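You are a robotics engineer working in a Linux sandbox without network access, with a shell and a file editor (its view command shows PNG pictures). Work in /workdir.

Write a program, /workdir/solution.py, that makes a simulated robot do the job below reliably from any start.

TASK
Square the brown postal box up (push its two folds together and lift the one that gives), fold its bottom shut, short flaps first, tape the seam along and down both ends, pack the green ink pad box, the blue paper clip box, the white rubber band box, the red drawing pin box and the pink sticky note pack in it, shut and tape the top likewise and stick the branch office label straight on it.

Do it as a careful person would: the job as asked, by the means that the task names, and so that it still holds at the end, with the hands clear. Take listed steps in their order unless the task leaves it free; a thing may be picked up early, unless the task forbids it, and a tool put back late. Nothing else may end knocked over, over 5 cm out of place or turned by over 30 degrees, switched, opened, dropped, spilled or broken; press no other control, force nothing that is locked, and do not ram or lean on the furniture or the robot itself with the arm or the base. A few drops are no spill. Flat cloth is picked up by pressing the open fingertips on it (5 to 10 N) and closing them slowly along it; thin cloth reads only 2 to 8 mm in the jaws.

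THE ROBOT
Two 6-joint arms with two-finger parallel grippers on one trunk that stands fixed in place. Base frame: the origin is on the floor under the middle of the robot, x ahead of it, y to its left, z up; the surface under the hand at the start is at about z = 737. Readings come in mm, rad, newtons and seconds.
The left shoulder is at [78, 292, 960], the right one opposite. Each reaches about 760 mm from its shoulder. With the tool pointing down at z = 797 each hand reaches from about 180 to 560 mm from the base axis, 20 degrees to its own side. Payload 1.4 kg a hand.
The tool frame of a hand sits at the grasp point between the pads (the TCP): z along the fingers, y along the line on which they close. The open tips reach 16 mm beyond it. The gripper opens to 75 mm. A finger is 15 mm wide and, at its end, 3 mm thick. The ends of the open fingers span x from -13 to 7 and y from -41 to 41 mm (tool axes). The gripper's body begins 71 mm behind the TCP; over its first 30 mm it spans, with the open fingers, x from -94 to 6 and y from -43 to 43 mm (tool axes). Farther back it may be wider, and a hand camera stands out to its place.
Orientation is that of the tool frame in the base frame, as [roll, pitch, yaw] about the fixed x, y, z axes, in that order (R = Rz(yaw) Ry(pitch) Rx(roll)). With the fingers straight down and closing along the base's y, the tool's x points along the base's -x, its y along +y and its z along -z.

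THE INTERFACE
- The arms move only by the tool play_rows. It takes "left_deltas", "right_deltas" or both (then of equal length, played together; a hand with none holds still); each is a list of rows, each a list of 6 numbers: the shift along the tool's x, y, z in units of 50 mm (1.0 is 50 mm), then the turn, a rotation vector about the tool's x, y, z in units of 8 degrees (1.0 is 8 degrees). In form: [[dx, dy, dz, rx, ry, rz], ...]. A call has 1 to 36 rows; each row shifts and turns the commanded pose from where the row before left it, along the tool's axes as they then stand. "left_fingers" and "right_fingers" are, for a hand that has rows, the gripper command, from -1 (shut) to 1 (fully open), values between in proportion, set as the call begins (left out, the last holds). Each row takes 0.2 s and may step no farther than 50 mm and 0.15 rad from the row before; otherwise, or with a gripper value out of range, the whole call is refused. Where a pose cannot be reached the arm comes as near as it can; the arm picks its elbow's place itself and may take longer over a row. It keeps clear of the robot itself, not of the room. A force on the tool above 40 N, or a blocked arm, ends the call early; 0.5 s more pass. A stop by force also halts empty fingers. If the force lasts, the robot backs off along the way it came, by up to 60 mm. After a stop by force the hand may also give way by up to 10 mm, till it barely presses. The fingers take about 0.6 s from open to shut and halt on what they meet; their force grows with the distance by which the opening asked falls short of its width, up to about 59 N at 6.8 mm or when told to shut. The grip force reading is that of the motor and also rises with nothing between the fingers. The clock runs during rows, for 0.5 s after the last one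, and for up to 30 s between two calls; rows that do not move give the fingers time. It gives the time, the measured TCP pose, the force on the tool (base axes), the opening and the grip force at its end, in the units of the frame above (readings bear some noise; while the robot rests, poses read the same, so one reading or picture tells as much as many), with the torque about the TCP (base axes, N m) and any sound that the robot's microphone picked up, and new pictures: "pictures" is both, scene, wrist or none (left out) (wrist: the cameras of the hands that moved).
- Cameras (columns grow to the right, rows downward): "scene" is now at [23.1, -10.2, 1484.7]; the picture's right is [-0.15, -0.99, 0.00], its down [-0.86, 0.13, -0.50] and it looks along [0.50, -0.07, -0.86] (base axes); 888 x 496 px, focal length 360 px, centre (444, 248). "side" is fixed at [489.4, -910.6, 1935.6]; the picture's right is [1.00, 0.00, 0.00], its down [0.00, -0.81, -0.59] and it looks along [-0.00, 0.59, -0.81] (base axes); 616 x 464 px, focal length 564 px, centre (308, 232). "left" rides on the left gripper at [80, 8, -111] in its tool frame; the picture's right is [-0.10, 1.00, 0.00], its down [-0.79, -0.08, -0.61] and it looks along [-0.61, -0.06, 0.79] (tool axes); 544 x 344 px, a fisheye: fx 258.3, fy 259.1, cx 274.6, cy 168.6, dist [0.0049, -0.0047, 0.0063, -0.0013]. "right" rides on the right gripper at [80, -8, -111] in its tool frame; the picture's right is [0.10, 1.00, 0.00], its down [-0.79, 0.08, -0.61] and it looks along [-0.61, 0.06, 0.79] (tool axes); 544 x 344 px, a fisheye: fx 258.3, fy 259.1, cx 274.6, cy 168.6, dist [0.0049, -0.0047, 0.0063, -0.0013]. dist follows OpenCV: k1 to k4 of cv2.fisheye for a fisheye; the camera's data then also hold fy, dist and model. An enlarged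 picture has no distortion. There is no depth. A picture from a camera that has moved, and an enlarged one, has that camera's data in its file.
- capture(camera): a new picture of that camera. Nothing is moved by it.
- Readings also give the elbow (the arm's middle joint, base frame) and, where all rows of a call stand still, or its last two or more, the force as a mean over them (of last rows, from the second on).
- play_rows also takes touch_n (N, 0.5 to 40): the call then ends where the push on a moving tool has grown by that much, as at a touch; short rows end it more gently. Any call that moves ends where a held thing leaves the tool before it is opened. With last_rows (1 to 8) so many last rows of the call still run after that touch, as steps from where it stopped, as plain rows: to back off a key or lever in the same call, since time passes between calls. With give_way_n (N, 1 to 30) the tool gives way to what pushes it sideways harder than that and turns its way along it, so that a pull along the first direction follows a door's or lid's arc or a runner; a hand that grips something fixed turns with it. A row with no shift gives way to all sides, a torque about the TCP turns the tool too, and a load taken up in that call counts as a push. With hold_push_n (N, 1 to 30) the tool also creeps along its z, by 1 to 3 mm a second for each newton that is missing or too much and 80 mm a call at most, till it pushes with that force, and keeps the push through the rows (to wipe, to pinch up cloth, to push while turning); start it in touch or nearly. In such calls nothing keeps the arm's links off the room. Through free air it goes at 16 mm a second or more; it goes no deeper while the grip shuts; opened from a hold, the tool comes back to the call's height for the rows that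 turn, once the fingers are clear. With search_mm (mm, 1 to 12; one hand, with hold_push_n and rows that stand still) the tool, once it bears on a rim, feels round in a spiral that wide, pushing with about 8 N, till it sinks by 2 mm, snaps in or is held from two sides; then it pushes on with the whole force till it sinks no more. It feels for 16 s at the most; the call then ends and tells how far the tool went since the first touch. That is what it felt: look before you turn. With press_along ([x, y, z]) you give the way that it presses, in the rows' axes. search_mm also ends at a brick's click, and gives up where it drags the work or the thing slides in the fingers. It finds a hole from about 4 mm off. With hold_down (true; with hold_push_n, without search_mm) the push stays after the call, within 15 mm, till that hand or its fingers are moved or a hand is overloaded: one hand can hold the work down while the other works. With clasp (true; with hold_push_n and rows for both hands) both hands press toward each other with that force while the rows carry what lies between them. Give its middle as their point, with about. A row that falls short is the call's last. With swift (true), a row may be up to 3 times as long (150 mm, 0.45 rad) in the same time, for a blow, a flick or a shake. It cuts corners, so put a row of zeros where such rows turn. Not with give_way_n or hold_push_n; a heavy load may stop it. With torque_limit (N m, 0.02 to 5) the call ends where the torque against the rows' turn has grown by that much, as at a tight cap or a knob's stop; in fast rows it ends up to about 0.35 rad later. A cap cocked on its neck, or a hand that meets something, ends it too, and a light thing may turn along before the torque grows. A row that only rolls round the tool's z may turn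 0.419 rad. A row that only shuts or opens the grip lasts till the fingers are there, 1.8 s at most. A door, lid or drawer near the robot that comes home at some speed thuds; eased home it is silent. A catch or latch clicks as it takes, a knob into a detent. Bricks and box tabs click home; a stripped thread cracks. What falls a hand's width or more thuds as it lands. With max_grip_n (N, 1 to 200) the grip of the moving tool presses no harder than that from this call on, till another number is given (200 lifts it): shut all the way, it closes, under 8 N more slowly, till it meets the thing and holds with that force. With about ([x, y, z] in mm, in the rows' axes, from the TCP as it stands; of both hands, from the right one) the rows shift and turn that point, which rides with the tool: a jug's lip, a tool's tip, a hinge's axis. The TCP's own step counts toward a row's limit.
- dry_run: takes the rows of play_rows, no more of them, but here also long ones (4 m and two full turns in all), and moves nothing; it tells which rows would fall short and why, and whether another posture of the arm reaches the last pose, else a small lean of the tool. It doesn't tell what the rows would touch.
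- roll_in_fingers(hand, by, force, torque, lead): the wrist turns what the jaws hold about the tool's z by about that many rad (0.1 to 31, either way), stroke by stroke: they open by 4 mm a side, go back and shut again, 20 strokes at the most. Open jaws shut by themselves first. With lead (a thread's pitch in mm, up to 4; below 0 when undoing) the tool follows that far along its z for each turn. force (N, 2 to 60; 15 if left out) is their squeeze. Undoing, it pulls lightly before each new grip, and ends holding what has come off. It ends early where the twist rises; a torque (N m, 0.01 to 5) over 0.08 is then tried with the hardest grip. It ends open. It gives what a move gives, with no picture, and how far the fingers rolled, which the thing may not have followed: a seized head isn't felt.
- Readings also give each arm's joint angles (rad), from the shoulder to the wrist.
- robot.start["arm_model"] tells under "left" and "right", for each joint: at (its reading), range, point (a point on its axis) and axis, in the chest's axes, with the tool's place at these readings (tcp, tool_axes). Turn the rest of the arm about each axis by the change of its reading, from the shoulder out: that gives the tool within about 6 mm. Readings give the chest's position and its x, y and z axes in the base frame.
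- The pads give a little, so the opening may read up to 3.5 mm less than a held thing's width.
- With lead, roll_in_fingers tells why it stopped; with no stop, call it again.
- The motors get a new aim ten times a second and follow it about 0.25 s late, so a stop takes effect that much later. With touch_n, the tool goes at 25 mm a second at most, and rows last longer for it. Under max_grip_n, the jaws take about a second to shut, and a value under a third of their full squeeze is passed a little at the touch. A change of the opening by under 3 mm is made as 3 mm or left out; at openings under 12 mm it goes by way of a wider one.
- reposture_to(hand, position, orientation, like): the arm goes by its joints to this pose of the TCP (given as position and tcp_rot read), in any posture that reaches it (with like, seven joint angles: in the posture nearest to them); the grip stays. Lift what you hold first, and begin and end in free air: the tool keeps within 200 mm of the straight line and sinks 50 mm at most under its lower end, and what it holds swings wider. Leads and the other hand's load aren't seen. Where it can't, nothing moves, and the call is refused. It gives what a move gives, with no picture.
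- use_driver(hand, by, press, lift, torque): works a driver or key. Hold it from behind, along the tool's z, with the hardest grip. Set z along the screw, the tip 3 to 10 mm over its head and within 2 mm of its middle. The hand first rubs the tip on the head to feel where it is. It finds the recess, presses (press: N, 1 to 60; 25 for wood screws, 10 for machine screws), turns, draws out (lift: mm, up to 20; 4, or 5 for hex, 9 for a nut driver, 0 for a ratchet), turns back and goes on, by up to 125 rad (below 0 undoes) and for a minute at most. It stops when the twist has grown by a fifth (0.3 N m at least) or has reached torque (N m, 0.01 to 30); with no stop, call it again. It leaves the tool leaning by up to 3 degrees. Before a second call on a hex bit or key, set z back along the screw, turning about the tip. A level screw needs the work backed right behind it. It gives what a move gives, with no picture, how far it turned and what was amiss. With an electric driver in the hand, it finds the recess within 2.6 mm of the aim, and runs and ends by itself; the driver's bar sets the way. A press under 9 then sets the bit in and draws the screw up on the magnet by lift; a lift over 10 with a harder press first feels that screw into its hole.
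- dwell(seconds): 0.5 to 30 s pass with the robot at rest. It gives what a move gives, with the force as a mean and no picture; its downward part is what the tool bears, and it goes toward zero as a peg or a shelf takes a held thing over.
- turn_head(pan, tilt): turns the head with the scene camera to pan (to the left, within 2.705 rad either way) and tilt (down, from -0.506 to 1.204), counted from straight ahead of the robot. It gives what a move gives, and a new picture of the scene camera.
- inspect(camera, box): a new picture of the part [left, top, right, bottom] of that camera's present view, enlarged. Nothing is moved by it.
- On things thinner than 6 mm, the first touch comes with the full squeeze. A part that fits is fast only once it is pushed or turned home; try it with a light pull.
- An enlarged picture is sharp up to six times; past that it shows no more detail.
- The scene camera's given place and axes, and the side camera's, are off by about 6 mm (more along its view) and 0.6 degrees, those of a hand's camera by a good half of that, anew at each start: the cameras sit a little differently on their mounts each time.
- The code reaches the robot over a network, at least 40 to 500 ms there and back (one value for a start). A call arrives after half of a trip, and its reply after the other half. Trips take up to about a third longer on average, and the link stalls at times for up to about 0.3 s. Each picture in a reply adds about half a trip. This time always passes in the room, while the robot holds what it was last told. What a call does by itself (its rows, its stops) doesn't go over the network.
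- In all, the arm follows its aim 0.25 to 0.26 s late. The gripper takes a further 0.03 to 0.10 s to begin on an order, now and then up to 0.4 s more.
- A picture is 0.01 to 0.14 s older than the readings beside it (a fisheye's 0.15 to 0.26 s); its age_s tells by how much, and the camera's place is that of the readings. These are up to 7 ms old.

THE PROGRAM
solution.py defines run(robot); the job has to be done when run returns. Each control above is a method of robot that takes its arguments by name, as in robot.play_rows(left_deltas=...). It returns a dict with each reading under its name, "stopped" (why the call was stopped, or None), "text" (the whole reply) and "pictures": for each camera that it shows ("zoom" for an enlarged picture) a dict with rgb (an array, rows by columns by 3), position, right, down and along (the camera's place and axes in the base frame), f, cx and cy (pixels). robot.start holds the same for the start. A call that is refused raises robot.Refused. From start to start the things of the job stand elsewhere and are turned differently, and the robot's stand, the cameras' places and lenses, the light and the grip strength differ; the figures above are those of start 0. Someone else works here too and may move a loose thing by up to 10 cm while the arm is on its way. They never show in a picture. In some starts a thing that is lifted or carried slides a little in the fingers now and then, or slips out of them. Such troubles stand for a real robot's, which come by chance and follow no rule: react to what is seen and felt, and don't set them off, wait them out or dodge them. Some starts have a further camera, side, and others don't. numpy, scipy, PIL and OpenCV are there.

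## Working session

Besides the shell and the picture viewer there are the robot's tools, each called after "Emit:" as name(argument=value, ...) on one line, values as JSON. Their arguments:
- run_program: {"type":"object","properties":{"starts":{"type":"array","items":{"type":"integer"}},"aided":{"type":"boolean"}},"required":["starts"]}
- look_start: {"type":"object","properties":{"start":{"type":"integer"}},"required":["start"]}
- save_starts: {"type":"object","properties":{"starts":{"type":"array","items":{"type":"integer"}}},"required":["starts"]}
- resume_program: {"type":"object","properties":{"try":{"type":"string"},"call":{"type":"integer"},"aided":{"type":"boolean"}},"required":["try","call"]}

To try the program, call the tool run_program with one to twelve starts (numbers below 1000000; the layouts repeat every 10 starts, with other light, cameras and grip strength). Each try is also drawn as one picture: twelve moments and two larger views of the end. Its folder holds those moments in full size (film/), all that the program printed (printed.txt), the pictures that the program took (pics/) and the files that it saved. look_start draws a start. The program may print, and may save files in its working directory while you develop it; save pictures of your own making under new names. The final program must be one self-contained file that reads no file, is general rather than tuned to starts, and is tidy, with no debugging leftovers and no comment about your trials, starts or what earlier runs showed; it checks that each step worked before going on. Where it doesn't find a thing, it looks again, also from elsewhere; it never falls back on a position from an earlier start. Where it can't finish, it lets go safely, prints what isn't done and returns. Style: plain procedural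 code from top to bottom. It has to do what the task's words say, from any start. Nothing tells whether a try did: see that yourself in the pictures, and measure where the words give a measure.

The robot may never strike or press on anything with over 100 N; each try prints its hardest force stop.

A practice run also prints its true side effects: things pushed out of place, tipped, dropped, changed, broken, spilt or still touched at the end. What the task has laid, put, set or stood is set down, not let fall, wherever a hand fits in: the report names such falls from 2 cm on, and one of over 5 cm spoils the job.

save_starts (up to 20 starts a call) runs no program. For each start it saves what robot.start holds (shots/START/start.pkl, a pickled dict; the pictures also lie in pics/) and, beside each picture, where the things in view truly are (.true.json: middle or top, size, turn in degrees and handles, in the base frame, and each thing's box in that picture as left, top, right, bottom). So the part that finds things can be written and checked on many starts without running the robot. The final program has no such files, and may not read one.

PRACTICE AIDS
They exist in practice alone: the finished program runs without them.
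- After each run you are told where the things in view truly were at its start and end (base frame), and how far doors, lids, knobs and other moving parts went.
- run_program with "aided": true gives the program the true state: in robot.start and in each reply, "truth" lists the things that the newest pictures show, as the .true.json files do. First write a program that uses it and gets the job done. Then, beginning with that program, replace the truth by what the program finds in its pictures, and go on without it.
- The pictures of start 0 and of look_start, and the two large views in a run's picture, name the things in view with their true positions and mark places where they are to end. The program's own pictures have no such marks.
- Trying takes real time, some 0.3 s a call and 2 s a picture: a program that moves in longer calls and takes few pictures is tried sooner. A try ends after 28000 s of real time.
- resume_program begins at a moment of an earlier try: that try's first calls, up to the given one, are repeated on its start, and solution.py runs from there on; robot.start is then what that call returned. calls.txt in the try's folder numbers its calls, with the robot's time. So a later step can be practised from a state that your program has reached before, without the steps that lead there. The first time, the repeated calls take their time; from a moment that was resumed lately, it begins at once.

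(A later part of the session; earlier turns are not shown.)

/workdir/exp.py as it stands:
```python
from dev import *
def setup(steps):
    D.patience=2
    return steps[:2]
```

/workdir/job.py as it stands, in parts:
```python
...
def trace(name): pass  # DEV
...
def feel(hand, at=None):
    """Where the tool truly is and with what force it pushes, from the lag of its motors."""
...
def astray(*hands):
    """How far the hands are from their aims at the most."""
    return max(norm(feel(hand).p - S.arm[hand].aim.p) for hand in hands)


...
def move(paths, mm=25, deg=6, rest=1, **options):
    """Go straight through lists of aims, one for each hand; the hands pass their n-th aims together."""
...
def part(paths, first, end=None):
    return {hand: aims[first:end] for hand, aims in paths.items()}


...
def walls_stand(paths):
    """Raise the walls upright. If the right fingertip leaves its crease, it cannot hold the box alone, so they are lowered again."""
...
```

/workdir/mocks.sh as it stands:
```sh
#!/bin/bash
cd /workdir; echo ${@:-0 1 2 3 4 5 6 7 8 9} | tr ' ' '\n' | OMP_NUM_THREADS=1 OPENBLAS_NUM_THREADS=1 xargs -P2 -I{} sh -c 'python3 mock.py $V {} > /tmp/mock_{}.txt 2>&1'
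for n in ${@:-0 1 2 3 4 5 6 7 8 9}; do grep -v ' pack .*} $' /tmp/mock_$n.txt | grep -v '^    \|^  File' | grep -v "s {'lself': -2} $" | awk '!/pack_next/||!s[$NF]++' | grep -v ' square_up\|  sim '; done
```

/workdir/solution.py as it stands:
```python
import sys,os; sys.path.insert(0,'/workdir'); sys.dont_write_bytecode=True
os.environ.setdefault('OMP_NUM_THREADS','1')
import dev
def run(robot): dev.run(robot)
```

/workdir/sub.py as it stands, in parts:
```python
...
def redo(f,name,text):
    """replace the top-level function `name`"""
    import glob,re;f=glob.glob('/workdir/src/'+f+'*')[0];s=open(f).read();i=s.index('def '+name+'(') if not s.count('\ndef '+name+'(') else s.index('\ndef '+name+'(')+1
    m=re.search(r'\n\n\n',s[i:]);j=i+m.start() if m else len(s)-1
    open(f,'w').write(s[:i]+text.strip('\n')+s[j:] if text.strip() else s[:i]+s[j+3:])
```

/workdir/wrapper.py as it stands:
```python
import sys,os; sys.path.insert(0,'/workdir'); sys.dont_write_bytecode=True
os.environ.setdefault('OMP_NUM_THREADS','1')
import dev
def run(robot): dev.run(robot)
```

```bash
cd /workdir && sed -n 17,36p runs/149_start168/calls.txt | cut -c1-260; cat dev.py | head -120
```

```text
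17 84.4 s play_rows
18 84.6 s inspect
19 87.5 s play_rows
20 88.5 s play_rows
21 89.5 s play_rows
22 90.5 s play_rows
23 92.4 s play_rows
24 93.6 s play_rows
25 94.6 s play_rows
26 95.6 s play_rows
27 96.6 s play_rows
28 99.0 s play_rows
29 100.0 s play_rows
30 101.0 s play_rows
31 101.9 s play_rows
32 103.7 s play_rows
33 103.7 s inspect
34 105.7 s play_rows
35 107.1 s play_rows
36 110.6 s play_rows
"""dev harness: runs job.STEPS with truth logging, state pickles (auto resume) and hooks from exp.py"""
import sys,os,glob,pickle,contextlib,traceback,shutil,time,copy
import job
from job import *
from PIL import Image
np.set_printoptions(precision=1,suppress=True,linewidth=220)
D=SimpleNamespace(n=0,T={},k=0,heard=[],t=0)
class Proxy:
    def __init__(s,r): s.r=r;s.start=r.start;s.Refused=r.Refused
    def __getattr__(s,name):
        def f(**k):
            r=getattr(s.r,name)(**k);D.n+=1;jot(r)
            if r.get('stopped'): print(D.n,'STOPPED',r['stopped'])
            odd=[l for l in r['text'].split('\n') if 'reach' in l or 'short' in l or 'clear' in l]
            if odd: print(D.n,'TEXT',odd)
            if r.get('heard'): D.heard.append((D.n,r['heard']))
            return r
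        return f
def jot(r):
    if 'time_s' in r: D.t=r['time_s'];D.m=D.n
    for t in r.get('truth',[]) or []: D.T[t['name'].replace('brown postal box ','')]=dict(t,n=D.n)
def save(i):
    pickle.dump((vars(D),{k:v for k,v in vars(S).items() if k!='robot' and (k!='views' or i==1)},i),open(f'state_{i:02d}_{D.n}_t{D.t}.pkl','wb'))
def main(robot):
    import exp
    P=Proxy(robot);first=0;t=robot.start.get('time_s',1)
    if t>0:
        fs=[f for f in glob.glob('/workdir/runs/*/state_*_t*.pkl') if abs(float(f.split('_t')[-1][:-4])-t)<.06]
        fs=glob.glob('/workdir/runs/'+exp.STATE) if hasattr(exp,'STATE') else fs
        for f in sorted(fs,key=os.path.getmtime)[::-1]:
            d,s,first=pickle.load(open(f,'rb'))
            if 'left_position' not in robot.start or norm(vec(*s['reply']['left_position'])-robot.start['left_position'])<3: break
        vars(D).update(d);D.n=getattr(D,'m',D.n-1);S.box_seen=None;S.heard='';S.gun_taken=True;S.squeeze=18;S.strip_laid=False;S.setbacks=0;S.stances=[];S.random=np.random.default_rng(0);S.gun_rest=s["place"].get(GUN.name);vars(S).update(s);S.robot=P;D.k=0;print('resumed',f)
    else: jot(robot.start);D.first=robot.start['pictures'];job.begin(P)
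    steps=exp.setup(list(job.STEPS))
    for i,(name,fn,*a) in enumerate(steps):
        if i<first: continue
        if i>first: save(i)
        print(f'== {i} {fn.__name__} call {getattr(D,"m",D.n)} t {D.t}')
        if not job.carried_out(name,fn,*a): return print('GAVE UP')
    save(len(steps));print('== end call',D.m,'t',D.t)
def run(robot):
    shutil.copy('/workdir/exp.py','exp.txt');shutil.copy('/workdir/job.py','job.txt')
    with open('out.txt','w',buffering=1) as f, contextlib.redirect_stdout(f):
        try: main(robot)
        except SystemError: print('ENOUGH Error')
        except Exception: print(D.n,D.t,''.join(traceback.format_exc().splitlines(True)[7:])[-400:])
        if D.heard: print('heard',*[f"{n}:{str(h).replace(', ','').replace('rip','r')}" for n,h in D.heard][-20:])
PARTS={'brown postal box':('centre',(0,0,-76.7)),'back wall':('centre',(0,0,76.7)),'right wall':('centre',(111.7,0,0)),'left wall':('centre',(-111.7,0,0))}
for _e,_s in (('bottom',-1),('top',1)):
    PARTS.update({f'front {_e} flap':('pivot',(0,45.5*_s,-76.7)),f'back {_e} flap':('pivot',(0,45.5*_s,76.7)),f'right {_e} flap':('pivot',(111.7,41.5*_s,0)),f'left {_e} flap':('pivot',(-111.7,41.5*_s,0))})
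def boxpose(age=2):
    k=[n for n in PARTS if n in D.T and D.T[n]['n']>=D.n-age and PARTS[n][0] in D.T[n]]
    if len(k)<3: return None
    th=shear();a=np.array([PARTS[n][1] for n in k],float);b=np.array([D.T[n][PARTS[n][0]] for n in k])
    h=np.clip(a[:,2]+75,0,150);e=a[:,0]-np.clip(a[:,0],-110,110);a[:,0]+=h*cos(th)+e*(sin(th)-1);a[:,2]+=h*(sin(th)-1)-e*cos(th)
    R=Rotation.align_vectors(b-b.mean(0),a-a.mean(0))[0].as_matrix()
    return b.mean(0)-R@a.mean(0),R
def shear():
    c=[(D.T[n]['n'],180-D.T[n]['now'] if n=='back wall' else D.T[n]['now']) for n in('back wall','left wall','right wall') if n in D.T];return max(c)[1] if c else 90
def boxline(age=2):
    o=''.join(' '+''.join(w[0] for w in n.split()[:2])+'=%d'%D.T[n]['now'] for n in sorted(D.T,key=lambda n:n.split()[::-1]) if 'flap' in n and D.T[n]['n']>=D.n-age and abs(D.T[n]['now'])>2.5);b=boxpose(age)
    if not b: return '?'+o
    d=(b[0]-S.box.place[:3]-middle(S.box)*Z)@turn(Z,S.box.place[3]);tilt=np.degrees(np.arccos(min(1,abs(b[1][2]).max())))
    return '%s yaw%+.1f'%(d,wrap(azimuth(b[1][:,0])+90-S.box.place[3],180))+(' TILT%.0f'%tilt if tilt>1.5 else '')+' w=%d'%shear()+o
def snap(name,point=None,radius=170,cam=None):
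    pics=D.first;cam=cam or('side' if 'side' in pics else 'scene');point=S.box.place[:3]+(middle(S.box)+25)*Z if point is None else point
    if cam=='side' and cam not in S.view: S.view[cam]=view_of(pics[cam],cam)
    v=job.close_up(cam,point,radius);Image.fromarray(v.rgb).save(f'{D.n:03d}_{name.replace(" ","_")}.png');return v
def goods():
    b=boxpose(9)
    if b: print('  goods',*[f"{g.name[:2]}{((D.T[g.name]['centre']-b[0])@turn(Z,S.box.place[3])+vec(0,0,47.3)).round().astype(int)}" for g in GOODS if norm(D.T[g.name]['centre']-b[0])<130])
def trace(name):
    if not D.trace or not hasattr(S,'box'): return
    snap(name);print(D.n,name,boxline(0),'|',*[f'{h[0]}{(feel(h).p-S.arm[h].aim.p).round().astype(int)}F{feel(h).force.round().astype(int)}' for h in HANDS if norm(S.arm[h].aim.force)>0],roller() if S.arm['right'].load else '')
def troubled():
    D.k+=1;print(D.n,'  in',*[f.name for f in traceback.extract_tb(sys.exc_info()[2])[1:]]);trace('trouble')
    if D.k>getattr(D,'patience',3): raise SystemError('enough')
job.troubled=troubled;job.trace=trace;D.trace=True
_fit_box=job.fit_box
def fit_box(views,*a):
    before=copy.deepcopy(S.box);r=_fit_box(views,*a)
    if hasattr(S,'robot'):
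        print(D.n,'   true',boxline());pickle.dump((views,a,before,S.table,copy.deepcopy(D.T),D.n),open(f'fit_{D.n:03d}.pkl','wb'))
    return r
job.fit_box=fit_box
job.Slot.__new__.__defaults__=(0,)
def roller():
    g=D.T.get('red tape gun');b=boxpose(0)
    if not g or g['n']<D.n or not b: return ''
    ax=b[1][:,2]*np.sign(b[1][:,2]@level(S.box.place[3]));R=turn(Z,azimuth(ax));c=(g['centre']-b[0])@R;h=(g['handles'][0]-b[0])@R
    lean=atan2((h-c)[1],(h-c)[2])-10.7;G=axes(-X,-cos(lean)*Z-sin(lean)*Y);r=c+G@vec(141.5,-50.5,0)-47.3*Z
    return 'roller %.0f %.0f %.0f lean %.0f tilt %d gap %.1f'%(c[0]+(c-h)[0]*1.5,r[1],r[2],lean,g['tilt'],gap('right'))
def adopt(**box):
    """take up a moment of an unaided try"""
    S.reply=S.robot.start;jot(S.reply)
    for h in HANDS: S.arm[h].gap=gap(h);start_afresh(h)
    look_from({h:resting(h) for h in HANDS});close_up('scene',S.home[:3],400)
    c,R=boxpose(3);note_box(place=vec(*c[:2],S.table,wrap(azimuth(R[:,0])+90,180)),**box);print('adopted',S.box)
_find=job.find
def find(thing,views,*a,**k):
    r=_find(thing,views,*a,**k)
    if getattr(D,'keep',0): D.keep+=1;pickle.dump((thing.name,views,a,k,copy.deepcopy(D.T),S.box,S.solids),open(f'find_{D.keep:02d}.pkl','wb'))
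    return r
job.find=find
```

```bash
cd /workdir && ./ed <<'EOF'
sub('60','vec(0, 110, 9 * lift)','vec(0, 110, 19 * lift)')
redo('60','walls_stand','''def walls_stand(paths):
    """Raise the walls upright. If a fingertip sticks or leaves its crease, the right one cannot hold them alone, and they are lowered again."""
    for first, end in ((5, 8), (8, 9)):
        move(part(paths, first, end), mm=14)
        trace(f"up{end}")  # DEV
        if feel("right").p[2] < paths["right"][end - 1].p[2] - 12 or astray("left") > 42:
            move({hand: aims[end - 2:1:-1] for hand, aims in paths.items()}, mm=12)
            return False
    return True
''')
EOF
./mocks.sh 8 1 | grep "FAILED\|^L\|Error"; cmp solution.py wrapper.py && echo wrapper
```

```text
L 8 [458. -89. 734. -21.]
L 1 [568. 119. 744.  25.]
wrapper
```

Emit:
run_program(starts=[168,208,198,118,201,206], aided=true)

```text
start 168: the program ran to its end; ended at 180 s after 71 calls; force stops 1, the hardest at 40 N; side effects: none; picture: runs/150_start168/film.png
truly, at the start (base frame, mm): green ink pad box middle [530.0, 268.0, 756.0], turned -100.0 degrees; brown postal box inside top [448.0, -5.0, 816.0], turned -111.0 degrees; blue paper clip box middle [422.0, 288.0, 758.0], turned -100.0 degrees; white rubber band box middle [580.0, 167.0, 760.0], turned -100.0 degrees; red drawing pin box middle [401.0, 200.0, 759.0], turned -100.0 degrees; pink sticky note pack middle [488.0, 184.0, 761.0], turned -100.0 degrees; branch office label middle [320.0, -496.0, 812.0], turned -99.0 degrees; brown postal box back bottom flap middle [353.0, -130.0, 748.0], turned to 0.0 degrees (shut 90.0, open 0.0); brown postal box right bottom flap middle [345.0, -164.0, 742.0], turned to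 -0.0 degrees (shut 90.0, open 0.0); goods board middle [500.0, 228.0, 741.0], turned -100.0 degrees; brown postal box back wall middle [432.0, -159.0, 748.0], turned to 178.0 degrees (shut 90.0, open 0.0); brown postal box right wall middle [419.0, -192.0, 742.0], turned to 2.0 degrees (shut 90.0, open 0.0); brown postal box front bottom flap middle [407.0, 11.0, 739.0], turned to 0.0 degrees (shut 90.0, open 0.0); brown postal box left bottom flap middle [423.0, 42.0, 745.0], turned to 0.0 degrees (shut 90.0, open 0.0); brown postal box back top flap middle [510.0, -189.0, 748.0], turned to 0.0 degrees (shut 90.0, open 0.0); brown postal box right top flap middle [494.0, -221.0, 742.0], turned to -0.0 degrees (shut 90.0, open 0.0)
truly, at the end (base frame, mm): brown postal box middle [426.0, -135.0, 739.0], turned -99.0 degrees; green ink pad box middle [530.0, 268.0, 756.0], turned -100.0 degrees; brown postal box inside top [387.0, -128.0, 816.0], turned -99.0 degrees; blue paper clip box middle [422.0, 288.0, 758.0], turned -100.0 degrees; white rubber band box middle [580.0, 167.0, 760.0], turned -100.0 degrees; red drawing pin box middle [401.0, 200.0, 759.0], turned -100.0 degrees; pink sticky note pack middle [488.0, 184.0, 761.0], turned -100.0 degrees; branch office label middle [320.0, -496.0, 812.0], turned -99.0 degrees; brown postal box back bottom flap middle [341.0, -135.0, 892.0], turned to 0.0 degrees (shut 90.0, open 0.0); brown postal box back wall middle [424.0, -149.0, 892.0], turned to 95.4 degrees (shut 90.0, open 0.0); brown postal box left bottom flap middle [364.0, -18.0, 816.0], turned to 0.0 degrees (shut 90.0, open 0.0); brown postal box left wall middle [443.0, -31.0, 816.0], turned to 84.6 degrees (shut 90.0, open 0.0); brown postal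 box right bottom flap middle [328.0, -239.0, 815.0], turned to -0.0 degrees (shut 90.0, open 0.0); brown postal box back top flap middle [507.0, -162.0, 892.0], turned to 0.0 degrees (shut 90.0, open 0.0); brown postal box right wall middle [407.0, -252.0, 815.0], turned to 84.6 degrees (shut 90.0, open 0.0); brown postal box left top flap middle [522.0, -44.0, 816.0], turned to 0.0 degrees (shut 90.0, open 0.0)
truly, parts that move: brown postal box back bottom flap turns from 90 (shut) to 0 (open) degrees: 0 at the start, 0 to 0 on the way, 0 at the end; brown postal box right bottom flap turns from 90 (shut) to 0 (open) degrees: -0 at the start, -0 to -0 on the way, -0 at the end; brown postal box back wall turns from 90 (shut) to 0 (open) degrees: 178 at the start, 45 to 178 on the way, 95.4 at the end; brown postal box right wall turns from 90 (shut) to 0 (open) degrees: 2 at the start, 2 to 135 on the way, 84.6 at the end; brown postal box front bottom flap turns from 90 (shut) to 0 (open) degrees: 0 at the start, 0 to 0.3 on the way, 0.3 at the end; brown postal box left bottom flap turns from 90 (shut) to 0 (open) degrees: 0 at the start, 0 to 0 on the way, 0 at the end; brown postal box back top flap turns from 90 (shut) to 0 (open) degrees: 0 at the start, 0 to 0 on the way, 0 at the end; brown postal box right top flap turns from 90 (shut) to 0 (open) degrees: -0 at the start, -0 to -0 on the way, -0 at the end

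start 208: the program ran to its end; ended at 200 s after 81 calls; force stops 0; side effects: none; picture: runs/150_start208/film.png
truly, at the start (base frame, mm): green ink pad box middle [530.0, 268.0, 754.0], turned -100.0 degrees; brown postal box inside top [448.0, -5.0, 813.0], turned -111.0 degrees; blue paper clip box middle [422.0, 288.0, 756.0], turned -100.0 degrees; white rubber band box middle [580.0, 167.0, 758.0], turned -100.0 degrees; red drawing pin box middle [401.0, 200.0, 757.0], turned -100.0 degrees; pink sticky note pack middle [488.0, 184.0, 759.0], turned -100.0 degrees; branch office label middle [320.0, -496.0, 810.0], turned -99.0 degrees; brown postal box back bottom flap middle [353.0, -130.0, 746.0], turned to 0.0 degrees (shut 90.0, open 0.0); brown postal box right bottom flap middle [345.0, -164.0, 739.0], turned to -0.0 degrees (shut 90.0, open 0.0); brown postal box back wall middle [432.0, -159.0, 746.0], turned to 178.0 degrees (shut 90.0, open 0.0); brown postal box left bottom flap middle [423.0, 42.0, 743.0], turned to 0.0 degrees (shut 90.0, open 0.0); brown postal box front bottom flap middle [407.0, 11.0, 737.0], turned to 0.0 degrees (shut 90.0, open 0.0); goods board middle [500.0, 228.0, 739.0], turned -100.0 degrees; brown postal box back top flap middle [510.0, -189.0, 746.0], turned to 0.0 degrees (shut 90.0, open 0.0); brown postal box left wall middle [498.0, 14.0, 743.0], turned to 2.0 degrees (shut 90.0, open 0.0); red tape gun middle [381.0, -359.0, 764.0], turned -10.0 degrees
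truly, at the end (base frame, mm): brown postal box middle [459.0, -137.0, 737.0], turned -100.0 degrees; green ink pad box middle [530.0, 268.0, 754.0], turned -100.0 degrees; brown postal box inside top [420.0, -130.0, 813.0], turned -100.0 degrees; blue paper clip box middle [422.0, 288.0, 756.0], turned -100.0 degrees; white rubber band box middle [580.0, 167.0, 758.0], turned -100.0 degrees; red drawing pin box middle [401.0, 200.0, 757.0], turned -100.0 degrees; pink sticky note pack middle [488.0, 184.0, 759.0], turned -100.0 degrees; branch office label middle [320.0, -496.0, 810.0], turned -99.0 degrees; brown postal box back bottom flap middle [374.0, -135.0, 890.0], turned to 0.1 degrees (shut 90.0, open 0.0); brown postal box back wall middle [456.0, -150.0, 890.0], turned to 95.3 degrees (shut 90.0, open 0.0); brown postal box left bottom flap middle [398.0, -19.0, 813.0], turned to 0.0 degrees (shut 90.0, open 0.0); brown postal box right bottom flap middle [359.0, -239.0, 813.0], turned to -0.0 degrees (shut 90.0, open 0.0); brown postal box back top flap middle [539.0, -165.0, 890.0], turned to 0.1 degrees (shut 90.0, open 0.0); brown postal box left wall middle [477.0, -33.0, 813.0], turned to 84.7 degrees (shut 90.0, open 0.0); brown postal box right wall middle [438.0, -254.0, 813.0], turned to 84.7 degrees (shut 90.0, open 0.0); brown postal box front bottom flap middle [376.0, -122.0, 737.0], turned to 0.1 degrees (shut 90.0, open 0.0)
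truly, parts that move: brown postal box back bottom flap turns from 90 (shut) to 0 (open) degrees: 0 at the start, 0 to 0.1 on the way, 0.1 at the end; brown postal box right bottom flap turns from 90 (shut) to 0 (open) degrees: -0 at the start, -0 to -0 on the way, -0 at the end; brown postal box back wall turns from 90 (shut) to 0 (open) degrees: 178 at the start, 45 to 178 on the way, 95.3 at the end; brown postal box left bottom flap turns from 90 (shut) to 0 (open) degrees: 0 at the start, 0 to 0 on the way, 0 at the end; brown postal box front bottom flap turns from 90 (shut) to 0 (open) degrees: 0 at the start, 0 to 0.1 on the way, 0.1 at the end; brown postal box back top flap turns from 90 (shut) to 0 (open) degrees: 0 at the start, 0 to 0.1 on the way, 0.1 at the end; brown postal box left wall turns from 90 (shut) to 0 (open) degrees: 2 at the start, 2 to 135 on the way, 84.7 at the end; brown postal box front top flap turns from 90 (shut) to 0 (open) degrees: 0 at the start, 0 to 0 on the way, 0 at the end

start 198: the program ran to its end; ended at 138 s after 43 calls; force stops 0; side effects: none; picture: runs/150_start198/film.png
truly, at the start (base frame, mm): green ink pad box middle [530.0, 268.0, 759.0], turned -100.0 degrees; brown postal box inside top [448.0, -5.0, 818.0], turned -111.0 degrees; blue paper clip box middle [422.0, 288.0, 761.0], turned -100.0 degrees; white rubber band box middle [580.0, 167.0, 763.0], turned -100.0 degrees; red drawing pin box middle [401.0, 200.0, 762.0], turned -100.0 degrees; pink sticky note pack middle [488.0, 184.0, 764.0], turned -100.0 degrees; branch office label middle [320.0, -496.0, 815.0], turned -99.0 degrees; brown postal box back bottom flap middle [354.0, -129.0, 751.0], turned to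 0.0 degrees (shut 90.0, open 0.0); brown postal box back wall middle [432.0, -159.0, 751.0], turned to 178.0 degrees (shut 90.0, open 0.0); brown postal box front bottom flap middle [407.0, 11.0, 742.0], turned to 0.0 degrees (shut 90.0, open 0.0); brown postal box left bottom flap middle [423.0, 42.0, 748.0], turned to 0.0 degrees (shut 90.0, open 0.0); goods board middle [500.0, 228.0, 744.0], turned -100.0 degrees; brown postal box left wall middle [498.0, 14.0, 748.0], turned to 2.0 degrees (shut 90.0, open 0.0); brown postal box back top flap middle [510.0, -189.0, 751.0], turned to 0.0 degrees (shut 90.0, open 0.0); brown postal box front top flap middle [563.0, -49.0, 742.0], turned to 0.0 degrees (shut 90.0, open 0.0); brown postal box left top flap middle [572.0, -15.0, 748.0], turned to 0.0 degrees (shut 90.0, open 0.0)
truly, at the end (base frame, mm): brown postal box middle [482.0, -54.0, 742.0], turned -114.0 degrees; green ink pad box middle [530.0, 268.0, 759.0], turned -100.0 degrees; brown postal box inside top [445.0, -38.0, 818.0], turned -114.0 degrees; blue paper clip box middle [422.0, 288.0, 761.0], turned -100.0 degrees; white rubber band box middle [580.0, 167.0, 763.0], turned -100.0 degrees; red drawing pin box middle [401.0, 200.0, 762.0], turned -100.0 degrees; pink sticky note pack middle [488.0, 184.0, 764.0], turned -100.0 degrees; branch office label middle [320.0, -496.0, 815.0], turned -99.0 degrees; brown postal box back bottom flap middle [397.0, -39.0, 894.0], turned to 0.0 degrees (shut 90.0, open 0.0); brown postal box back wall middle [473.0, -73.0, 894.0], turned to 97.9 degrees (shut 90.0, open 0.0); brown postal box right bottom flap middle [360.0, -133.0, 818.0], turned to 1.5 degrees (shut 90.0, open 0.0); brown postal box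 left bottom flap middle [449.0, 71.0, 818.0], turned to 0.0 degrees (shut 90.0, open 0.0); brown postal box right wall middle [433.0, -166.0, 818.0], turned to 82.1 degrees (shut 90.0, open 0.0); brown postal box back top flap middle [550.0, -106.0, 894.0], turned to 0.0 degrees (shut 90.0, open 0.0); brown postal box left wall middle [522.0, 39.0, 818.0], turned to 82.1 degrees (shut 90.0, open 0.0); brown postal box right top flap middle [506.0, -198.0, 818.0], turned to 0.0 degrees (shut 90.0, open 0.0)
truly, parts that move: brown postal box back bottom flap turns from 90 (shut) to 0 (open) degrees: 0 at the start, 0 to 0 on the way, 0 at the end; brown postal box back wall turns from 90 (shut) to 0 (open) degrees: 178 at the start, 45.8 to 178 on the way, 97.9 at the end; brown postal box front bottom flap turns from 90 (shut) to 0 (open) degrees: 0 at the start, 0 to 0.2 on the way, 0.2 at the end; brown postal box left bottom flap turns from 90 (shut) to 0 (open) degrees: 0 at the start, 0 to 0 on the way, 0 at the end; brown postal box left wall turns from 90 (shut) to 0 (open) degrees: 2 at the start, 2 to 134.2 on the way, 82.1 at the end; brown postal box back top flap turns from 90 (shut) to 0 (open) degrees: 0 at the start, 0 to 0 on the way, 0 at the end; brown postal box front top flap turns from 90 (shut) to 0 (open) degrees: 0 at the start, 0 to 0 on the way, 0 at the end; brown postal box left top flap turns from 90 (shut) to 0 (open) degrees: 0 at the start, 0 to 0 on the way, 0 at the end

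start 118: the program ran to its end; ended at 205 s after 88 calls; force stops 0; side effects: none; picture: runs/150_start118/film.png
truly, at the start (base frame, mm): green ink pad box middle [530.0, 268.0, 753.0], turned -100.0 degrees; brown postal box inside top [448.0, -5.0, 813.0], turned -111.0 degrees; blue paper clip box middle [422.0, 288.0, 755.0], turned -100.0 degrees; white rubber band box middle [580.0, 167.0, 757.0], turned -100.0 degrees; red drawing pin box middle [401.0, 200.0, 756.0], turned -100.0 degrees; pink sticky note pack middle [488.0, 184.0, 758.0], turned -100.0 degrees; branch office label middle [320.0, -496.0, 810.0], turned -99.0 degrees; brown postal box back bottom flap middle [353.0, -130.0, 745.0], turned to 0.0 degrees (shut 90.0, open 0.0); brown postal box back wall middle [432.0, -159.0, 745.0], turned to 178.0 degrees (shut 90.0, open 0.0); brown postal box front bottom flap middle [407.0, 11.0, 736.0], turned to 0.0 degrees (shut 90.0, open 0.0); brown postal box left bottom flap middle [423.0, 42.0, 743.0], turned to 0.0 degrees (shut 90.0, open 0.0); brown postal box back top flap middle [510.0, -189.0, 745.0], turned to 0.0 degrees (shut 90.0, open 0.0); brown postal box left wall middle [498.0, 14.0, 743.0], turned to 2.0 degrees (shut 90.0, open 0.0); red tape gun middle [381.0, -359.0, 763.0], turned -10.0 degrees; brown postal box front top flap middle [563.0, -49.0, 736.0], turned to 0.0 degrees (shut 90.0, open 0.0); brown postal box left top flap middle [572.0, -15.0, 743.0], turned to 0.0 degrees (shut 90.0, open 0.0)
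truly, at the end (base frame, mm): brown postal box middle [425.0, -131.0, 736.0], turned -96.0 degrees; green ink pad box middle [530.0, 268.0, 753.0], turned -100.0 degrees; blue paper clip box middle [422.0, 288.0, 755.0], turned -100.0 degrees; white rubber band box middle [580.0, 167.0, 757.0], turned -100.0 degrees; red drawing pin box middle [401.0, 200.0, 756.0], turned -100.0 degrees; pink sticky note pack middle [488.0, 184.0, 758.0], turned -100.0 degrees; branch office label middle [320.0, -496.0, 810.0], turned -99.0 degrees; brown postal box back bottom flap middle [340.0, -138.0, 889.0], turned to 0.1 degrees (shut 90.0, open 0.0); brown postal box back wall middle [424.0, -147.0, 889.0], turned to 96.0 degrees (shut 90.0, open 0.0); brown postal box left bottom flap middle [357.0, -19.0, 813.0], turned to 0.0 degrees (shut 90.0, open 0.0); brown postal box left wall middle [437.0, -28.0, 813.0], turned to 84.0 degrees (shut 90.0, open 0.0); brown postal box right bottom flap middle [333.0, -241.0, 812.0], turned to -0.0 degrees (shut 90.0, open 0.0); brown postal box back top flap middle [507.0, -156.0, 889.0], turned to 0.1 degrees (shut 90.0, open 0.0); brown postal box right wall middle [412.0, -250.0, 813.0], turned to 84.0 degrees (shut 90.0, open 0.0); brown postal box left top flap middle [516.0, -36.0, 813.0], turned to 0.0 degrees (shut 90.0, open 0.0); brown postal box right top flap middle [492.0, -259.0, 812.0], turned to 0.0 degrees (shut 90.0, open 0.0)
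truly, parts that move: brown postal box back bottom flap turns from 90 (shut) to 0 (open) degrees: 0 at the start, 0 to 0.1 on the way, 0.1 at the end; brown postal box back wall turns from 90 (shut) to 0 (open) degrees: 178 at the start, 45 to 178 on the way, 96 at the end; brown postal box front bottom flap turns from 90 (shut) to 0 (open) degrees: 0 at the start, 0 to 0.1 on the way, 0.1 at the end; brown postal box left bottom flap turns from 90 (shut) to 0 (open) degrees: 0 at the start, 0 to 0 on the way, 0 at the end; brown postal box back top flap turns from 90 (shut) to 0 (open) degrees: 0 at the start, 0 to 0.1 on the way, 0.1 at the end; brown postal box left wall turns from 90 (shut) to 0 (open) degrees: 2 at the start, 2 to 135 on the way, 84 at the end; brown postal box front top flap turns from 90 (shut) to 0 (open) degrees: 0 at the start, 0 to 0 on the way, 0 at the end; brown postal box left top flap turns from 90 (shut) to 0 (open) degrees: 0 at the start, 0 to 0 on the way, 0 at the end

start 201: the program ran to its end; ended at 175 s after 67 calls; force stops 0; side effects: none; picture: runs/150_start201/film.png
truly, at the start (base frame, mm): green ink pad box middle [455.0, 477.0, 760.0], turned -86.0 degrees; brown postal box inside top [500.0, 170.0, 820.0], turned -65.0 degrees; blue paper clip box middle [345.0, 469.0, 762.0], turned -86.0 degrees; white rubber band box middle [529.0, 392.0, 764.0], turned -86.0 degrees; red drawing pin box middle [348.0, 379.0, 763.0], turned -86.0 degrees; pink sticky note pack middle [435.0, 385.0, 765.0], turned -86.0 degrees; branch office label middle [605.0, -331.0, 816.0], turned -74.0 degrees; brown postal box back bottom flap middle [523.0, 15.0, 752.0], turned to 0.0 degrees (shut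 90.0, open 0.0); brown postal box front bottom flap middle [460.0, 151.0, 743.0], turned to 0.0 degrees (shut 90.0, open 0.0); brown postal box left bottom flap middle [448.0, 185.0, 749.0], turned to 0.0 degrees (shut 90.0, open 0.0); goods board middle [436.0, 430.0, 745.0], turned -86.0 degrees; brown postal box back wall middle [599.0, 50.0, 752.0], turned to 178.0 degrees (shut 90.0, open 0.0); brown postal box left wall middle [521.0, 218.0, 749.0], turned to 2.0 degrees (shut 90.0, open 0.0); brown postal box right wall middle [614.0, 18.0, 745.0], turned to 2.0 degrees (shut 90.0, open 0.0); red tape gun middle [577.0, -171.0, 770.0], turned 13.0 degrees
truly, at the end (base frame, mm): brown postal box middle [531.0, 53.0, 743.0], turned -67.0 degrees; green ink pad box middle [455.0, 477.0, 760.0], turned -86.0 degrees; brown postal box inside top [494.0, 38.0, 820.0], turned -67.0 degrees; blue paper clip box middle [345.0, 469.0, 762.0], turned -86.0 degrees; white rubber band box middle [529.0, 392.0, 764.0], turned -86.0 degrees; red drawing pin box middle [348.0, 379.0, 763.0], turned -86.0 degrees; pink sticky note pack middle [435.0, 385.0, 765.0], turned -86.0 degrees; branch office label middle [605.0, -331.0, 816.0], turned -74.0 degrees; brown postal box back bottom flap middle [460.0, 6.0, 896.0], turned to 0.1 degrees (shut 90.0, open 0.0); brown postal box back wall middle [537.0, 39.0, 896.0], turned to 96.1 degrees (shut 90.0, open 0.0); brown postal box left bottom flap middle [416.0, 118.0, 820.0], turned to 0.0 degrees (shut 90.0, open 0.0); brown postal box right bottom flap middle [504.0, -88.0, 819.0], turned to 0.0 degrees (shut 90.0, open 0.0); brown postal box left wall middle [490.0, 149.0, 820.0], turned to 83.9 degrees (shut 90.0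, open 0.0); brown postal box back top flap middle [614.0, 72.0, 896.0], turned to 0.1 degrees (shut 90.0, open 0.0); brown postal box right wall middle [578.0, -57.0, 819.0], turned to 83.9 degrees (shut 90.0, open 0.0); brown postal box left top flap middle [564.0, 180.0, 820.0], turned to 0.0 degrees (shut 90.0, open 0.0)
truly, parts that move: brown postal box back bottom flap turns from 90 (shut) to 0 (open) degrees: 0 at the start, 0 to 0.1 on the way, 0.1 at the end; brown postal box front bottom flap turns from 90 (shut) to 0 (open) degrees: 0 at the start, 0 to 0.1 on the way, 0.1 at the end; brown postal box left bottom flap turns from 90 (shut) to 0 (open) degrees: 0 at the start, 0 to 0 on the way, 0 at the end; brown postal box back wall turns from 90 (shut) to 0 (open) degrees: 178 at the start, 45 to 178 on the way, 96.1 at the end; brown postal box left wall turns from 90 (shut) to 0 (open) degrees: 2 at the start, 2 to 135 on the way, 83.9 at the end; brown postal box right wall turns from 90 (shut) to 0 (open) degrees: 2 at the start, 2 to 135 on the way, 83.9 at the end; brown postal box left top flap turns from 90 (shut) to 0 (open) degrees: 0 at the start, 0 to 0 on the way, 0 at the end; brown postal box front top flap turns from 90 (shut) to 0 (open) degrees: 0 at the start, 0 to 0 on the way, 0 at the end

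start 206: the program ran to its end; ended at 125 s after 43 calls; force stops 1, the hardest at 40 N; side effects: none; picture: runs/150_start206/film.png
truly, at the start (base frame, mm): green ink pad box middle [482.0, 236.0, 759.0], turned 87.0 degrees; brown postal box inside top [413.0, 27.0, 819.0], turned -87.0 degrees; blue paper clip box middle [592.0, 231.0, 761.0], turned 87.0 degrees; white rubber band box middle [418.0, 329.0, 763.0], turned 87.0 degrees; red drawing pin box middle [600.0, 321.0, 762.0], turned 87.0 degrees; pink sticky note pack middle [512.0, 325.0, 764.0], turned 87.0 degrees; branch office label middle [492.0, -503.0, 816.0], turned -90.0 degrees; brown postal box back bottom flap middle [377.0, -125.0, 751.0], turned to 0.0 degrees (shut 90.0, open 0.0); brown postal box right bottom flap middle [383.0, -160.0, 745.0], turned to -0.0 degrees (shut 90.0, open 0.0); brown postal box back wall middle [461.0, -120.0, 751.0], turned to 178.0 degrees (shut 90.0, open 0.0); brown postal box front bottom flap middle [369.0, 25.0, 742.0], turned to 0.0 degrees (shut 90.0, open 0.0); brown postal box right wall middle [463.0, -156.0, 745.0], turned to 2.0 degrees (shut 90.0, open 0.0); brown postal box left bottom flap middle [371.0, 60.0, 749.0], turned to 0.0 degrees (shut 90.0, open 0.0); brown postal box left wall middle [451.0, 64.0, 749.0], turned to 2.0 degrees (shut 90.0, open 0.0); brown postal box back top flap middle [545.0, -116.0, 751.0], turned to 0.0 degrees (shut 90.0, open 0.0); brown postal box right top flap middle [543.0, -151.0, 745.0], turned to -0.0 degrees (shut 90.0, open 0.0)
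truly, at the end (base frame, mm): brown postal box middle [459.0, -69.0, 742.0], turned -88.0 degrees; green ink pad box middle [482.0, 236.0, 759.0], turned 87.0 degrees; brown postal box inside top [419.0, -70.0, 819.0], turned -88.0 degrees; blue paper clip box middle [592.0, 231.0, 761.0], turned 87.0 degrees; white rubber band box middle [418.0, 329.0, 763.0], turned 87.0 degrees; red drawing pin box middle [600.0, 321.0, 762.0], turned 87.0 degrees; pink sticky note pack middle [512.0, 325.0, 764.0], turned 87.0 degrees; branch office label middle [492.0, -503.0, 816.0], turned -90.0 degrees; brown postal box back bottom flap middle [376.0, -84.0, 895.0], turned to 0.1 degrees (shut 90.0, open 0.0); brown postal box back wall middle [459.0, -81.0, 895.0], turned to 94.8 degrees (shut 90.0, open 0.0); brown postal box left bottom flap middle [375.0, 34.0, 819.0], turned to 0.0 degrees (shut 90.0, open 0.0); brown postal box right bottom flap middle [383.0, -190.0, 818.0], turned to -0.0 degrees (shut 90.0, open 0.0); brown postal box left wall middle [455.0, 37.0, 819.0], turned to 85.2 degrees (shut 90.0, open 0.0); brown postal box back top flap middle [543.0, -78.0, 895.0], turned to 0.1 degrees (shut 90.0, open 0.0); brown postal box right wall middle [463.0, -187.0, 819.0], turned to 85.2 degrees (shut 90.0, open 0.0); brown postal box left top flap middle [535.0, 39.0, 819.0], turned to 0.0 degrees (shut 90.0, open 0.0)
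truly, parts that move: brown postal box back bottom flap turns from 90 (shut) to 0 (open) degrees: 0 at the start, 0 to 0.1 on the way, 0.1 at the end; brown postal box right bottom flap turns from 90 (shut) to 0 (open) degrees: -0 at the start, -0 to -0 on the way, -0 at the end; brown postal box back wall turns from 90 (shut) to 0 (open) degrees: 178 at the start, 45 to 178 on the way, 94.8 at the end; brown postal box front bottom flap turns from 90 (shut) to 0 (open) degrees: 0 at the start, 0 to 0.1 on the way, 0.1 at the end; brown postal box right wall turns from 90 (shut) to 0 (open) degrees: 2 at the start, 2 to 135 on the way, 85.2 at the end; brown postal box left bottom flap turns from 90 (shut) to 0 (open) degrees: 0 at the start, 0 to 0 on the way, 0 at the end; brown postal box left wall turns from 90 (shut) to 0 (open) degrees: 2 at the start, 2 to 135 on the way, 85.2 at the end; brown postal box back top flap turns from 90 (shut) to 0 (open) degrees: 0 at the start, 0 to 0.1 on the way, 0.1 at the end
```

```bash
cd /workdir && for d in runs/150_*; do echo $d; grep -v "^   box\|true" $d/out.txt | cut -c1-150; done
```

```text
runs/150_start118
== 0 survey call 0 t 0.0
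== 1 square_up call 14 t 45.4
   ease 4
   rise [-0.2  1. ]
   offset span 366.3 [-0.4 -0.2 -0.1] [8.  5.8 4. ] [-2.6  5.8 -1.1]
   height 96.8 span 97.9 [10.2 50.5 24.3] [-0.4 -1.1  0.2]
   rise [-0.2  0.6]
   offset span 311.3 [-0.9  0.2 -0.4] [-2.8 31.   9.6] [ -9.7 -27.4   6.3]
   ease 5
   rise [-0.6  0.3]
   offset span 368.6 [-0.1  0.5  1.3] [-4.9  7.4 -1.2] [-1.1  5.6 -1.1]
   height 91.2 span 151.9 [-3.   6.9  3.2] [ 1.6 12.6 -4. ]
79 up8 [ 5.4 13.   6.2] yaw-2.1 TILT4 w=85 | l[-4  3 -9]F[-1 -4  3] r[2 9 6]F[-1  2 -6] 
81 up9 [  6.7 -66.1   7.2] yaw-0.2 TILT4 w=98 | l[-5 15 -8]F[ 0 -6 -2] r[4 6 7]F[  0   0 -11] 
83 alone [ 7.1 29.6 -0. ] yaw-0.3 w=94 | r[2 7 8]F[  0   1 -12] 
85 over [ 1.2 -8.9 -0.4] yaw-0.1 w=135 | r[ -6 -13   1]F[  3   6 -23] 
== end call 87 t 204.5
runs/150_start168
== 0 survey call 0 t 0.0
== 1 square_up call 14 t 46.1
   ease 4
   rise [0.1 1. ]
   offset span 366.2 [ 3.  -0.4  1. ] [7.2 4.9 3.4] [-1.1  3.9 -1.1]
   height 91.8 span 93.1 [ 8.8 50.6 22.9] [-0.8 -1.4  0.5]
   ease 3
   ease 3
   rise [-0.2 -0.2]
   offset span 367.7 [-1.3  0.3 -0.3] [-1.6  8.7  0.8] [-1.8  6.5 -1. ]
   height 105.5 span 152.3 [11.5 15.6 17.1] [-1.1  9.7 -3.9]
60 up8 [4.  8.4 7.8] yaw-1.2 TILT4 w=86 | l[-5 -1 -8]F[-1 -4  3] r[4 6 5]F[-2  2 -5] 
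62 up9 [  5.3 -67.7   7.6] yaw+0.7 TILT3 w=98 | l[-6 14 -8]F[ 0 -5 -1] r[6 4 6]F[ -2   0 -11] 
64 alone [ 5.3 27.5  1. ] yaw+0.5 w=94 | r[5 4 6]F[ -2   0 -12] 
65 STOPPED stopped in row 12 (right hand): the force on the tool passed its limit at 40 N (the readings are from after the stop); the commanded pose i
Trouble with squaring the box up: stopped in row 12 (right hand): the force on the tool passed its limit at 40 N (the readings are from after the stop
66   in square_up fold_past_square move play
67 trouble [ -5.5 -17.5   0.8] yaw+0.2 w=135 | 
== end call 70 t 179.9
runs/150_start198
== 0 survey call 0 t 0.0
== 1 square_up call 14 t 50.9
   rise [-0.2  0.2]
   offset span 366.9 [ 3.1 -0.3  1.9] [4.8 5.8 3.1] [-3.2  5.5 -0.5]
   height 103.4 span 149.9 [14.4 13.7 15.9] [ 3.5 11.  -6.2]
34 up8 [10.8 10.9  6.7] yaw+2.1 TILT4 w=87 | l[-8  0 -9]F[-2 -4  3] r[7 7 5]F[ 0  2 -6] 
36 up9 [ 10.8 -67.2   2.9] yaw+4.5 TILT2 w=98 | l[-10  11 -15]F[ 0 -4  1] r[3 6 6]F[ -1  -1 -10] 
38 alone [11.2 25.  -0.6] yaw+4.2 w=96 | r[2 6 6]F[ -1   0 -11] 
40 over [ 5.8 20.3 -0.5] yaw+1.0 w=133 | r[-43 -42 -67]F[-1  0 -3] 
== end call 42 t 136.8
runs/150_start201
== 0 survey call 0 t 0.0
== 1 square_up call 14 t 48.1
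   ease 1
   ease 1
   rise [-0.3 -1.4]
   offset span 306.7 [ 2.4 -0.6  0.5] [-28.7  37.3   2.8] [  3.1 -17.6   4.3]
   ease 1
   ease -1
   rise [0.3 0.2]
   offset span 366.1 [ 0.8 -0.1  1.6] [-6.8  8.3 -3.7] [-6.3  4.3 -1.2]
   height 83.4 span 148.8 [-4.8  5.9 -2.4] [-6.6 11.  -3.1]
58 up8 [10.9  9.  12.1] yaw-3.9 TILT6 w=86 | l[-3  3 -5]F[ 1 -4  3] r[-4 10  6]F[-3  3 -6] 
60 up9 [  9.6 -72.4  11.1] yaw-2.6 TILT5 w=98 | l[-9  8 -8]F[ 2 -5 -2] r[0 7 8]F[ -1   1 -12] 
62 alone [ 9.8 25.4  1.3] yaw-2.7 w=93 | r[-2  8  8]F[ -1   1 -12] 
64 over [ -1.9 -18.2   1. ] yaw-3.2 w=135 | r[  2 -18   2]F[  2   3 -18] 
== end call 66 t 174.6
runs/150_start206
== 0 survey call 0 t 0.0
== 1 square_up call 14 t 47.1
   rise [-0.5  0. ]
   offset span 366.4 [-1.7  0.  -0.8] [-3.1  9.6  1. ] [-3.6  6.  -0.9]
   height 91.9 span 150.3 [-2.   8.6  3.9] [-1.  12.4 -4. ]
32 up8 [ 9.   1.4 10.6] yaw-1.8 TILT4 w=85 | l[-3  1 -6]F[ 0 -4  3] r[-1  8  5]F[-1  3 -5] 
34 up9 [  9.6 -67.1   9.2] yaw+0.4 TILT3 w=97 | l[-8 13 -9]F[ 1 -6 -2] r[2 7 7]F[  0   1 -11] 
36 alone [ 9.7 19.7  2.6] yaw+0.3 w=94 | r[0 8 6]F[  0   1 -11] 
37 STOPPED stopped in row 13 (right hand): the force on the tool passed its limit at 40 N (the readings are from after the stop); the commanded pose i
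Trouble with squaring the box up: stopped in row 13 (right hand): the force on the tool passed its limit at 40 N (the readings are from after the stop
38   in square_up fold_past_square move play
39 trouble [  7.  -19.2   2.5] yaw+0.0 w=135 | 
== end call 42 t 124.8
runs/150_start208
== 0 survey call 0 t 0.0
== 1 square_up call 14 t 48.4
   rise [-0.1  0.9]
   offset span 367.2 [ 3.5 -0.7  0.6] [4.8 7.3 3.6] [ 0.2  6.  -0.9]
   height 93.9 span 95.0 [10.5 50.3 23.8] [-0.1 -0.6 -0.4]
   ease 4
   ease 4
   rise [-0.5  3.1]
   offset span 302.1 [-1.2 -0.2 -1.5] [ 9.2 30.9 12.8] [-27.4 -29.6   1.8]
   ease 4
   ease 3
   rise [-0.5 -0.7]
   offset span 367.4 [-0.  -0.7 -0.3] [-1.9  8.7  1. ] [-0.7  5.9 -1.2]
   height 108.1 span 150.9 [14.  19.8 21.3] [-0.6  8.8 -3.8]
72 up8 [1.9 9.  4.5] yaw+0.3 TILT3 w=87 | l[ -6  -2 -11]F[-1 -3  4] r[ 3 11  6]F[-1  1 -5] 
74 up9 [  1.6 -68.1   5.8] yaw+1.4 TILT4 w=98 | l[-7 13 -8]F[ 0 -5  0] r[2 4 6]F[ -1   1 -11] 
76 alone [ 1.4 27.2 -1. ] yaw+1.4 w=94 | r[1 4 6]F[ -1   1 -11] 
78 over [ 2.6 -4.9 -0.9] yaw+1.9 w=135 | r[ -4 -10  -2]F[  6   6 -23] 
== end call 80 t 199.8
```

```bash
cd /workdir && python3 - <<'EOF'
import glob,re,numpy as np
rows=[]
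for f in sorted(glob.glob('runs/1[0-9][0-9]_*/out.txt')+glob.glob('runs/09[0-9]_*/out.txt')):
    t=open(f).read()
    for m in re.finditer(r'rise \[(.*?)\]\n   offset span (\S+) \[(.*?)\] \[(.*?)\] \[(.*?)\]\n(?:   height (\S+) span (\S+))?',t):
        v=lambda s:np.array(s.split(),float)
        ok=bool(m[6]) and float(m[6])>55 and abs(float(m[7])-148)<float(m[6])**2/1000+1
        rows.append((f.split('/')[1],v(m[1]),v(m[3]),v(m[4]),v(m[5]),m[6],m[7],ok))
z=np.array([r[3][2] for r in rows]);ok=np.array([r[7] for r in rows]);b=np.array([bool(r[5]) for r in rows])
print(len(rows),ok.sum(),b.sum())
for lo in range(-5,7): s=(z>=lo)&(z<lo+1)&b;print(lo,s.sum(),ok[s].sum())
for r in rows:
    if not r[7]: print(*r[:7])
EOF
```

```text
134 94 111
-5 0 0
-4 5 4
-3 2 2
-2 7 5
-1 16 15
0 18 16
1 25 24
2 18 17
3 12 7
4 3 1
5 0 0
6 0 0
105_start100 [0.2 0.3] [ 0.8 -0.2  1. ] [ 4.3 27.6 10.8] [ -8.9 -19.    3.8] None None
105_start106 [-0.  -0.2] [-0.  -0.2  0.8] [-3.   4.4 -1.7] [-3.4  0.2 -0.4] 70.6 157.7
105_start106 [ 0.  -0.2] [-1.5  0.6 -2.3] [-5.5 23.6  2.6] [-15.  -21.7   2.8] None None
105_start108 [-0.4  0.9] [1.9 0.3 1.4] [5.4 5.6 3.3] [ 0.7  2.7 -0.1] 87.9 88.4
105_start108 [-0.6  0.2] [-0.6  1.1 -0.3] [-4.6 25.   4.7] [-13.3 -22.5   5.6] None None
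109_start110 [0.5 0.2] [-0.9 -0.1  0. ] [ 7.2 23.3 11.7] [ -9.  -20.4   3.6] None None
109_start111 [-0.6 -0.8] [-0.4 -1.1 -2.9] [-7.4  8.9 -5.4] [-4.7  3.8 -0.2] 58.4 154.0
109_start113 [1. 1.] [0.8 1.2 1. ] [14.4 37.  24. ] [-15.5 -21.3  -0.8] None None
109_start118 [-0.4  1.1] [ 1.8 -0.1  1.7] [6.9 5.3 3.5] [ 2.7  1.7 -0.6] 93.6 93.9
109_start118 [-0.6  0.9] [-1.7 -0.  -0.9] [-6.9 32.2  7.3] [ -8.9 -20.2   4.7] None None
109_start118 [-0.7  0.7] [-0.2 -0.1  0.3] [-2.2  6.4 -1.3] [-1.2  4.  -0.2] None None
109_start118 [-0.2  0.7] [1.9 3.5 1.6] [ 2.9 23.1  9. ] [-13.2 -20.8   6. ] None None
110_start121 [0.9 0.2] [-2.3 -1.  -1.4] [-7.   2.6 -6.3] [-2.4 -0.1 -0.6] 56.6 155.1
115_start137 [0.4 4.1] [ 2.2 -0.6  2.3] [11.6 27.  12.8] [-15.6 -23.9   4.4] None None
115_start137 [-0.7 -0.8] [ 1.2 -0.2 -1. ] [-2.   4.9 -0.6] [-1.8 -0.2 -0.2] 69.9 157.7
115_start139 [ 1.1 -0.9] [-0.2 -0.6 -0.5] [-1.   7.7  1.2] [-3.7  5.5 -0.6] None None
122_start157 [-0.4 -0.5] [ 0.6 -1.3  0.5] [14.4 22.1 12.5] [-14.5 -21.6   3.1] None None
123_start161 [1.1 1. ] [-3.3 -0.8 -2.6] [-7.7  6.1 -3.9] [-6.   3.  -0.3] 52.4 153.2
123_start164 [ 0.4 -0.5] [1.5 0.3 0.3] [-19.3  30.9   4. ] [ -6.4 -29.2   1.1] None None
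123_start164 [ 0.3 -0.8] [ 1.6 -0.2  1.8] [-5.5  7.7  0.3] [-1.6  5.5 -0.8] 33.2 150.2
123_start168 [4.2 1.2] [ 3.5 -0.1  2.4] [1.8 1.4 2.2] [ 1.2 -1.1 -0.2] 89.8 90.2
123_start168 [-2.3 -1.8] [-0.5  0.8  0.4] [-4.  35.8 10.7] [-10.4 -18.    3. ] None None
126_start169 [0.8 2.2] [-0.1 -0.3  0.2] [-0.3 29.7  9.5] [-14.1 -24.    4.8] None None
136_start198 [5.9 0.5] [-0.1 -0.1  0.3] [0.1 1.7 0.6] [-1.  -1.9  1. ] 86.2 86.7
136_start201 [ 0.4 -0.5] [ 1.2 -0.3  0.9] [-20.6  29.2   0.7] [  1.2 -13.5   2.8] None None
136_start201 [ 0.1 -0.4] [1.  0.2 0.9] [-12.8  21.7   2.7] [-1.9 -8.   0.4] None None
146_start208 [-0.   0.7] [ 2.3 -0.6  2.4] [6.2 4.3 3.8] [ 0.6  3.9 -0.3] 90.8 91.4
149_start168 [-0.8  0. ] [-1.5 -1.2 -0.1] [-2.4  3.2 -1.8] [-2.5  5.4 -0.2] 104.1 134.7
149_start198 [-0.6 -0.4] [-0.5 -0.2  0.2] [4.5 8.8 4.1] [ 0.8  6.  -1. ] 91.4 92.7
149_start198 [0.1 0.2] [ 1.1 -1.6  1.6] [ 3.  22.9  8.6] [-24.3 -29.9   1.4] None None
149_start201 [ 0.4 -0.7] [-0.3 -1.5 -0. ] [-24.3  32.    1.9] [ -0.2 -11.1   0.9] None None
149_start201 [ 0.4 -0.6] [ 0.7 -0.4  1.8] [-3.9 11.   1.7] [-5.5  2.5 -1. ] 35.6 46.6
149_start201 [ 0.7 -0.1] [ 1.3 -0.3  2.3] [-18.7  28.8   1.7] [  1.5 -11.6   2. ] None None
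149_start201 [-0.  -0.6] [-0.3  0.6  0.8] [-31.9  38.3   1.4] [-5.1  4.8 -0.7] None None
150_start118 [-0.2  1. ] [-0.4 -0.2 -0.1] [8.  5.8 4. ] [-2.6  5.8 -1.1] 96.8 97.9
150_start118 [-0.2  0.6] [-0.9  0.2 -0.4] [-2.8 31.   9.6] [ -9.7 -27.4   6.3] None None
150_start168 [0.1 1. ] [ 3.  -0.4  1. ] [7.2 4.9 3.4] [-1.1  3.9 -1.1] 91.8 93.1
150_start201 [-0.3 -1.4] [ 2.4 -0.6  0.5] [-28.7  37.3   2.8] [  3.1 -17.6   4.3] None None
150_start208 [-0.1  0.9] [ 3.5 -0.7  0.6] [4.8 7.3 3.6] [ 0.2  6.  -0.9] 93.9 95.0
150_start208 [-0.5  3.1] [-1.2 -0.2 -1.5] [ 9.2 30.9 12.8] [-27.4 -29.6   1.8] None None
```

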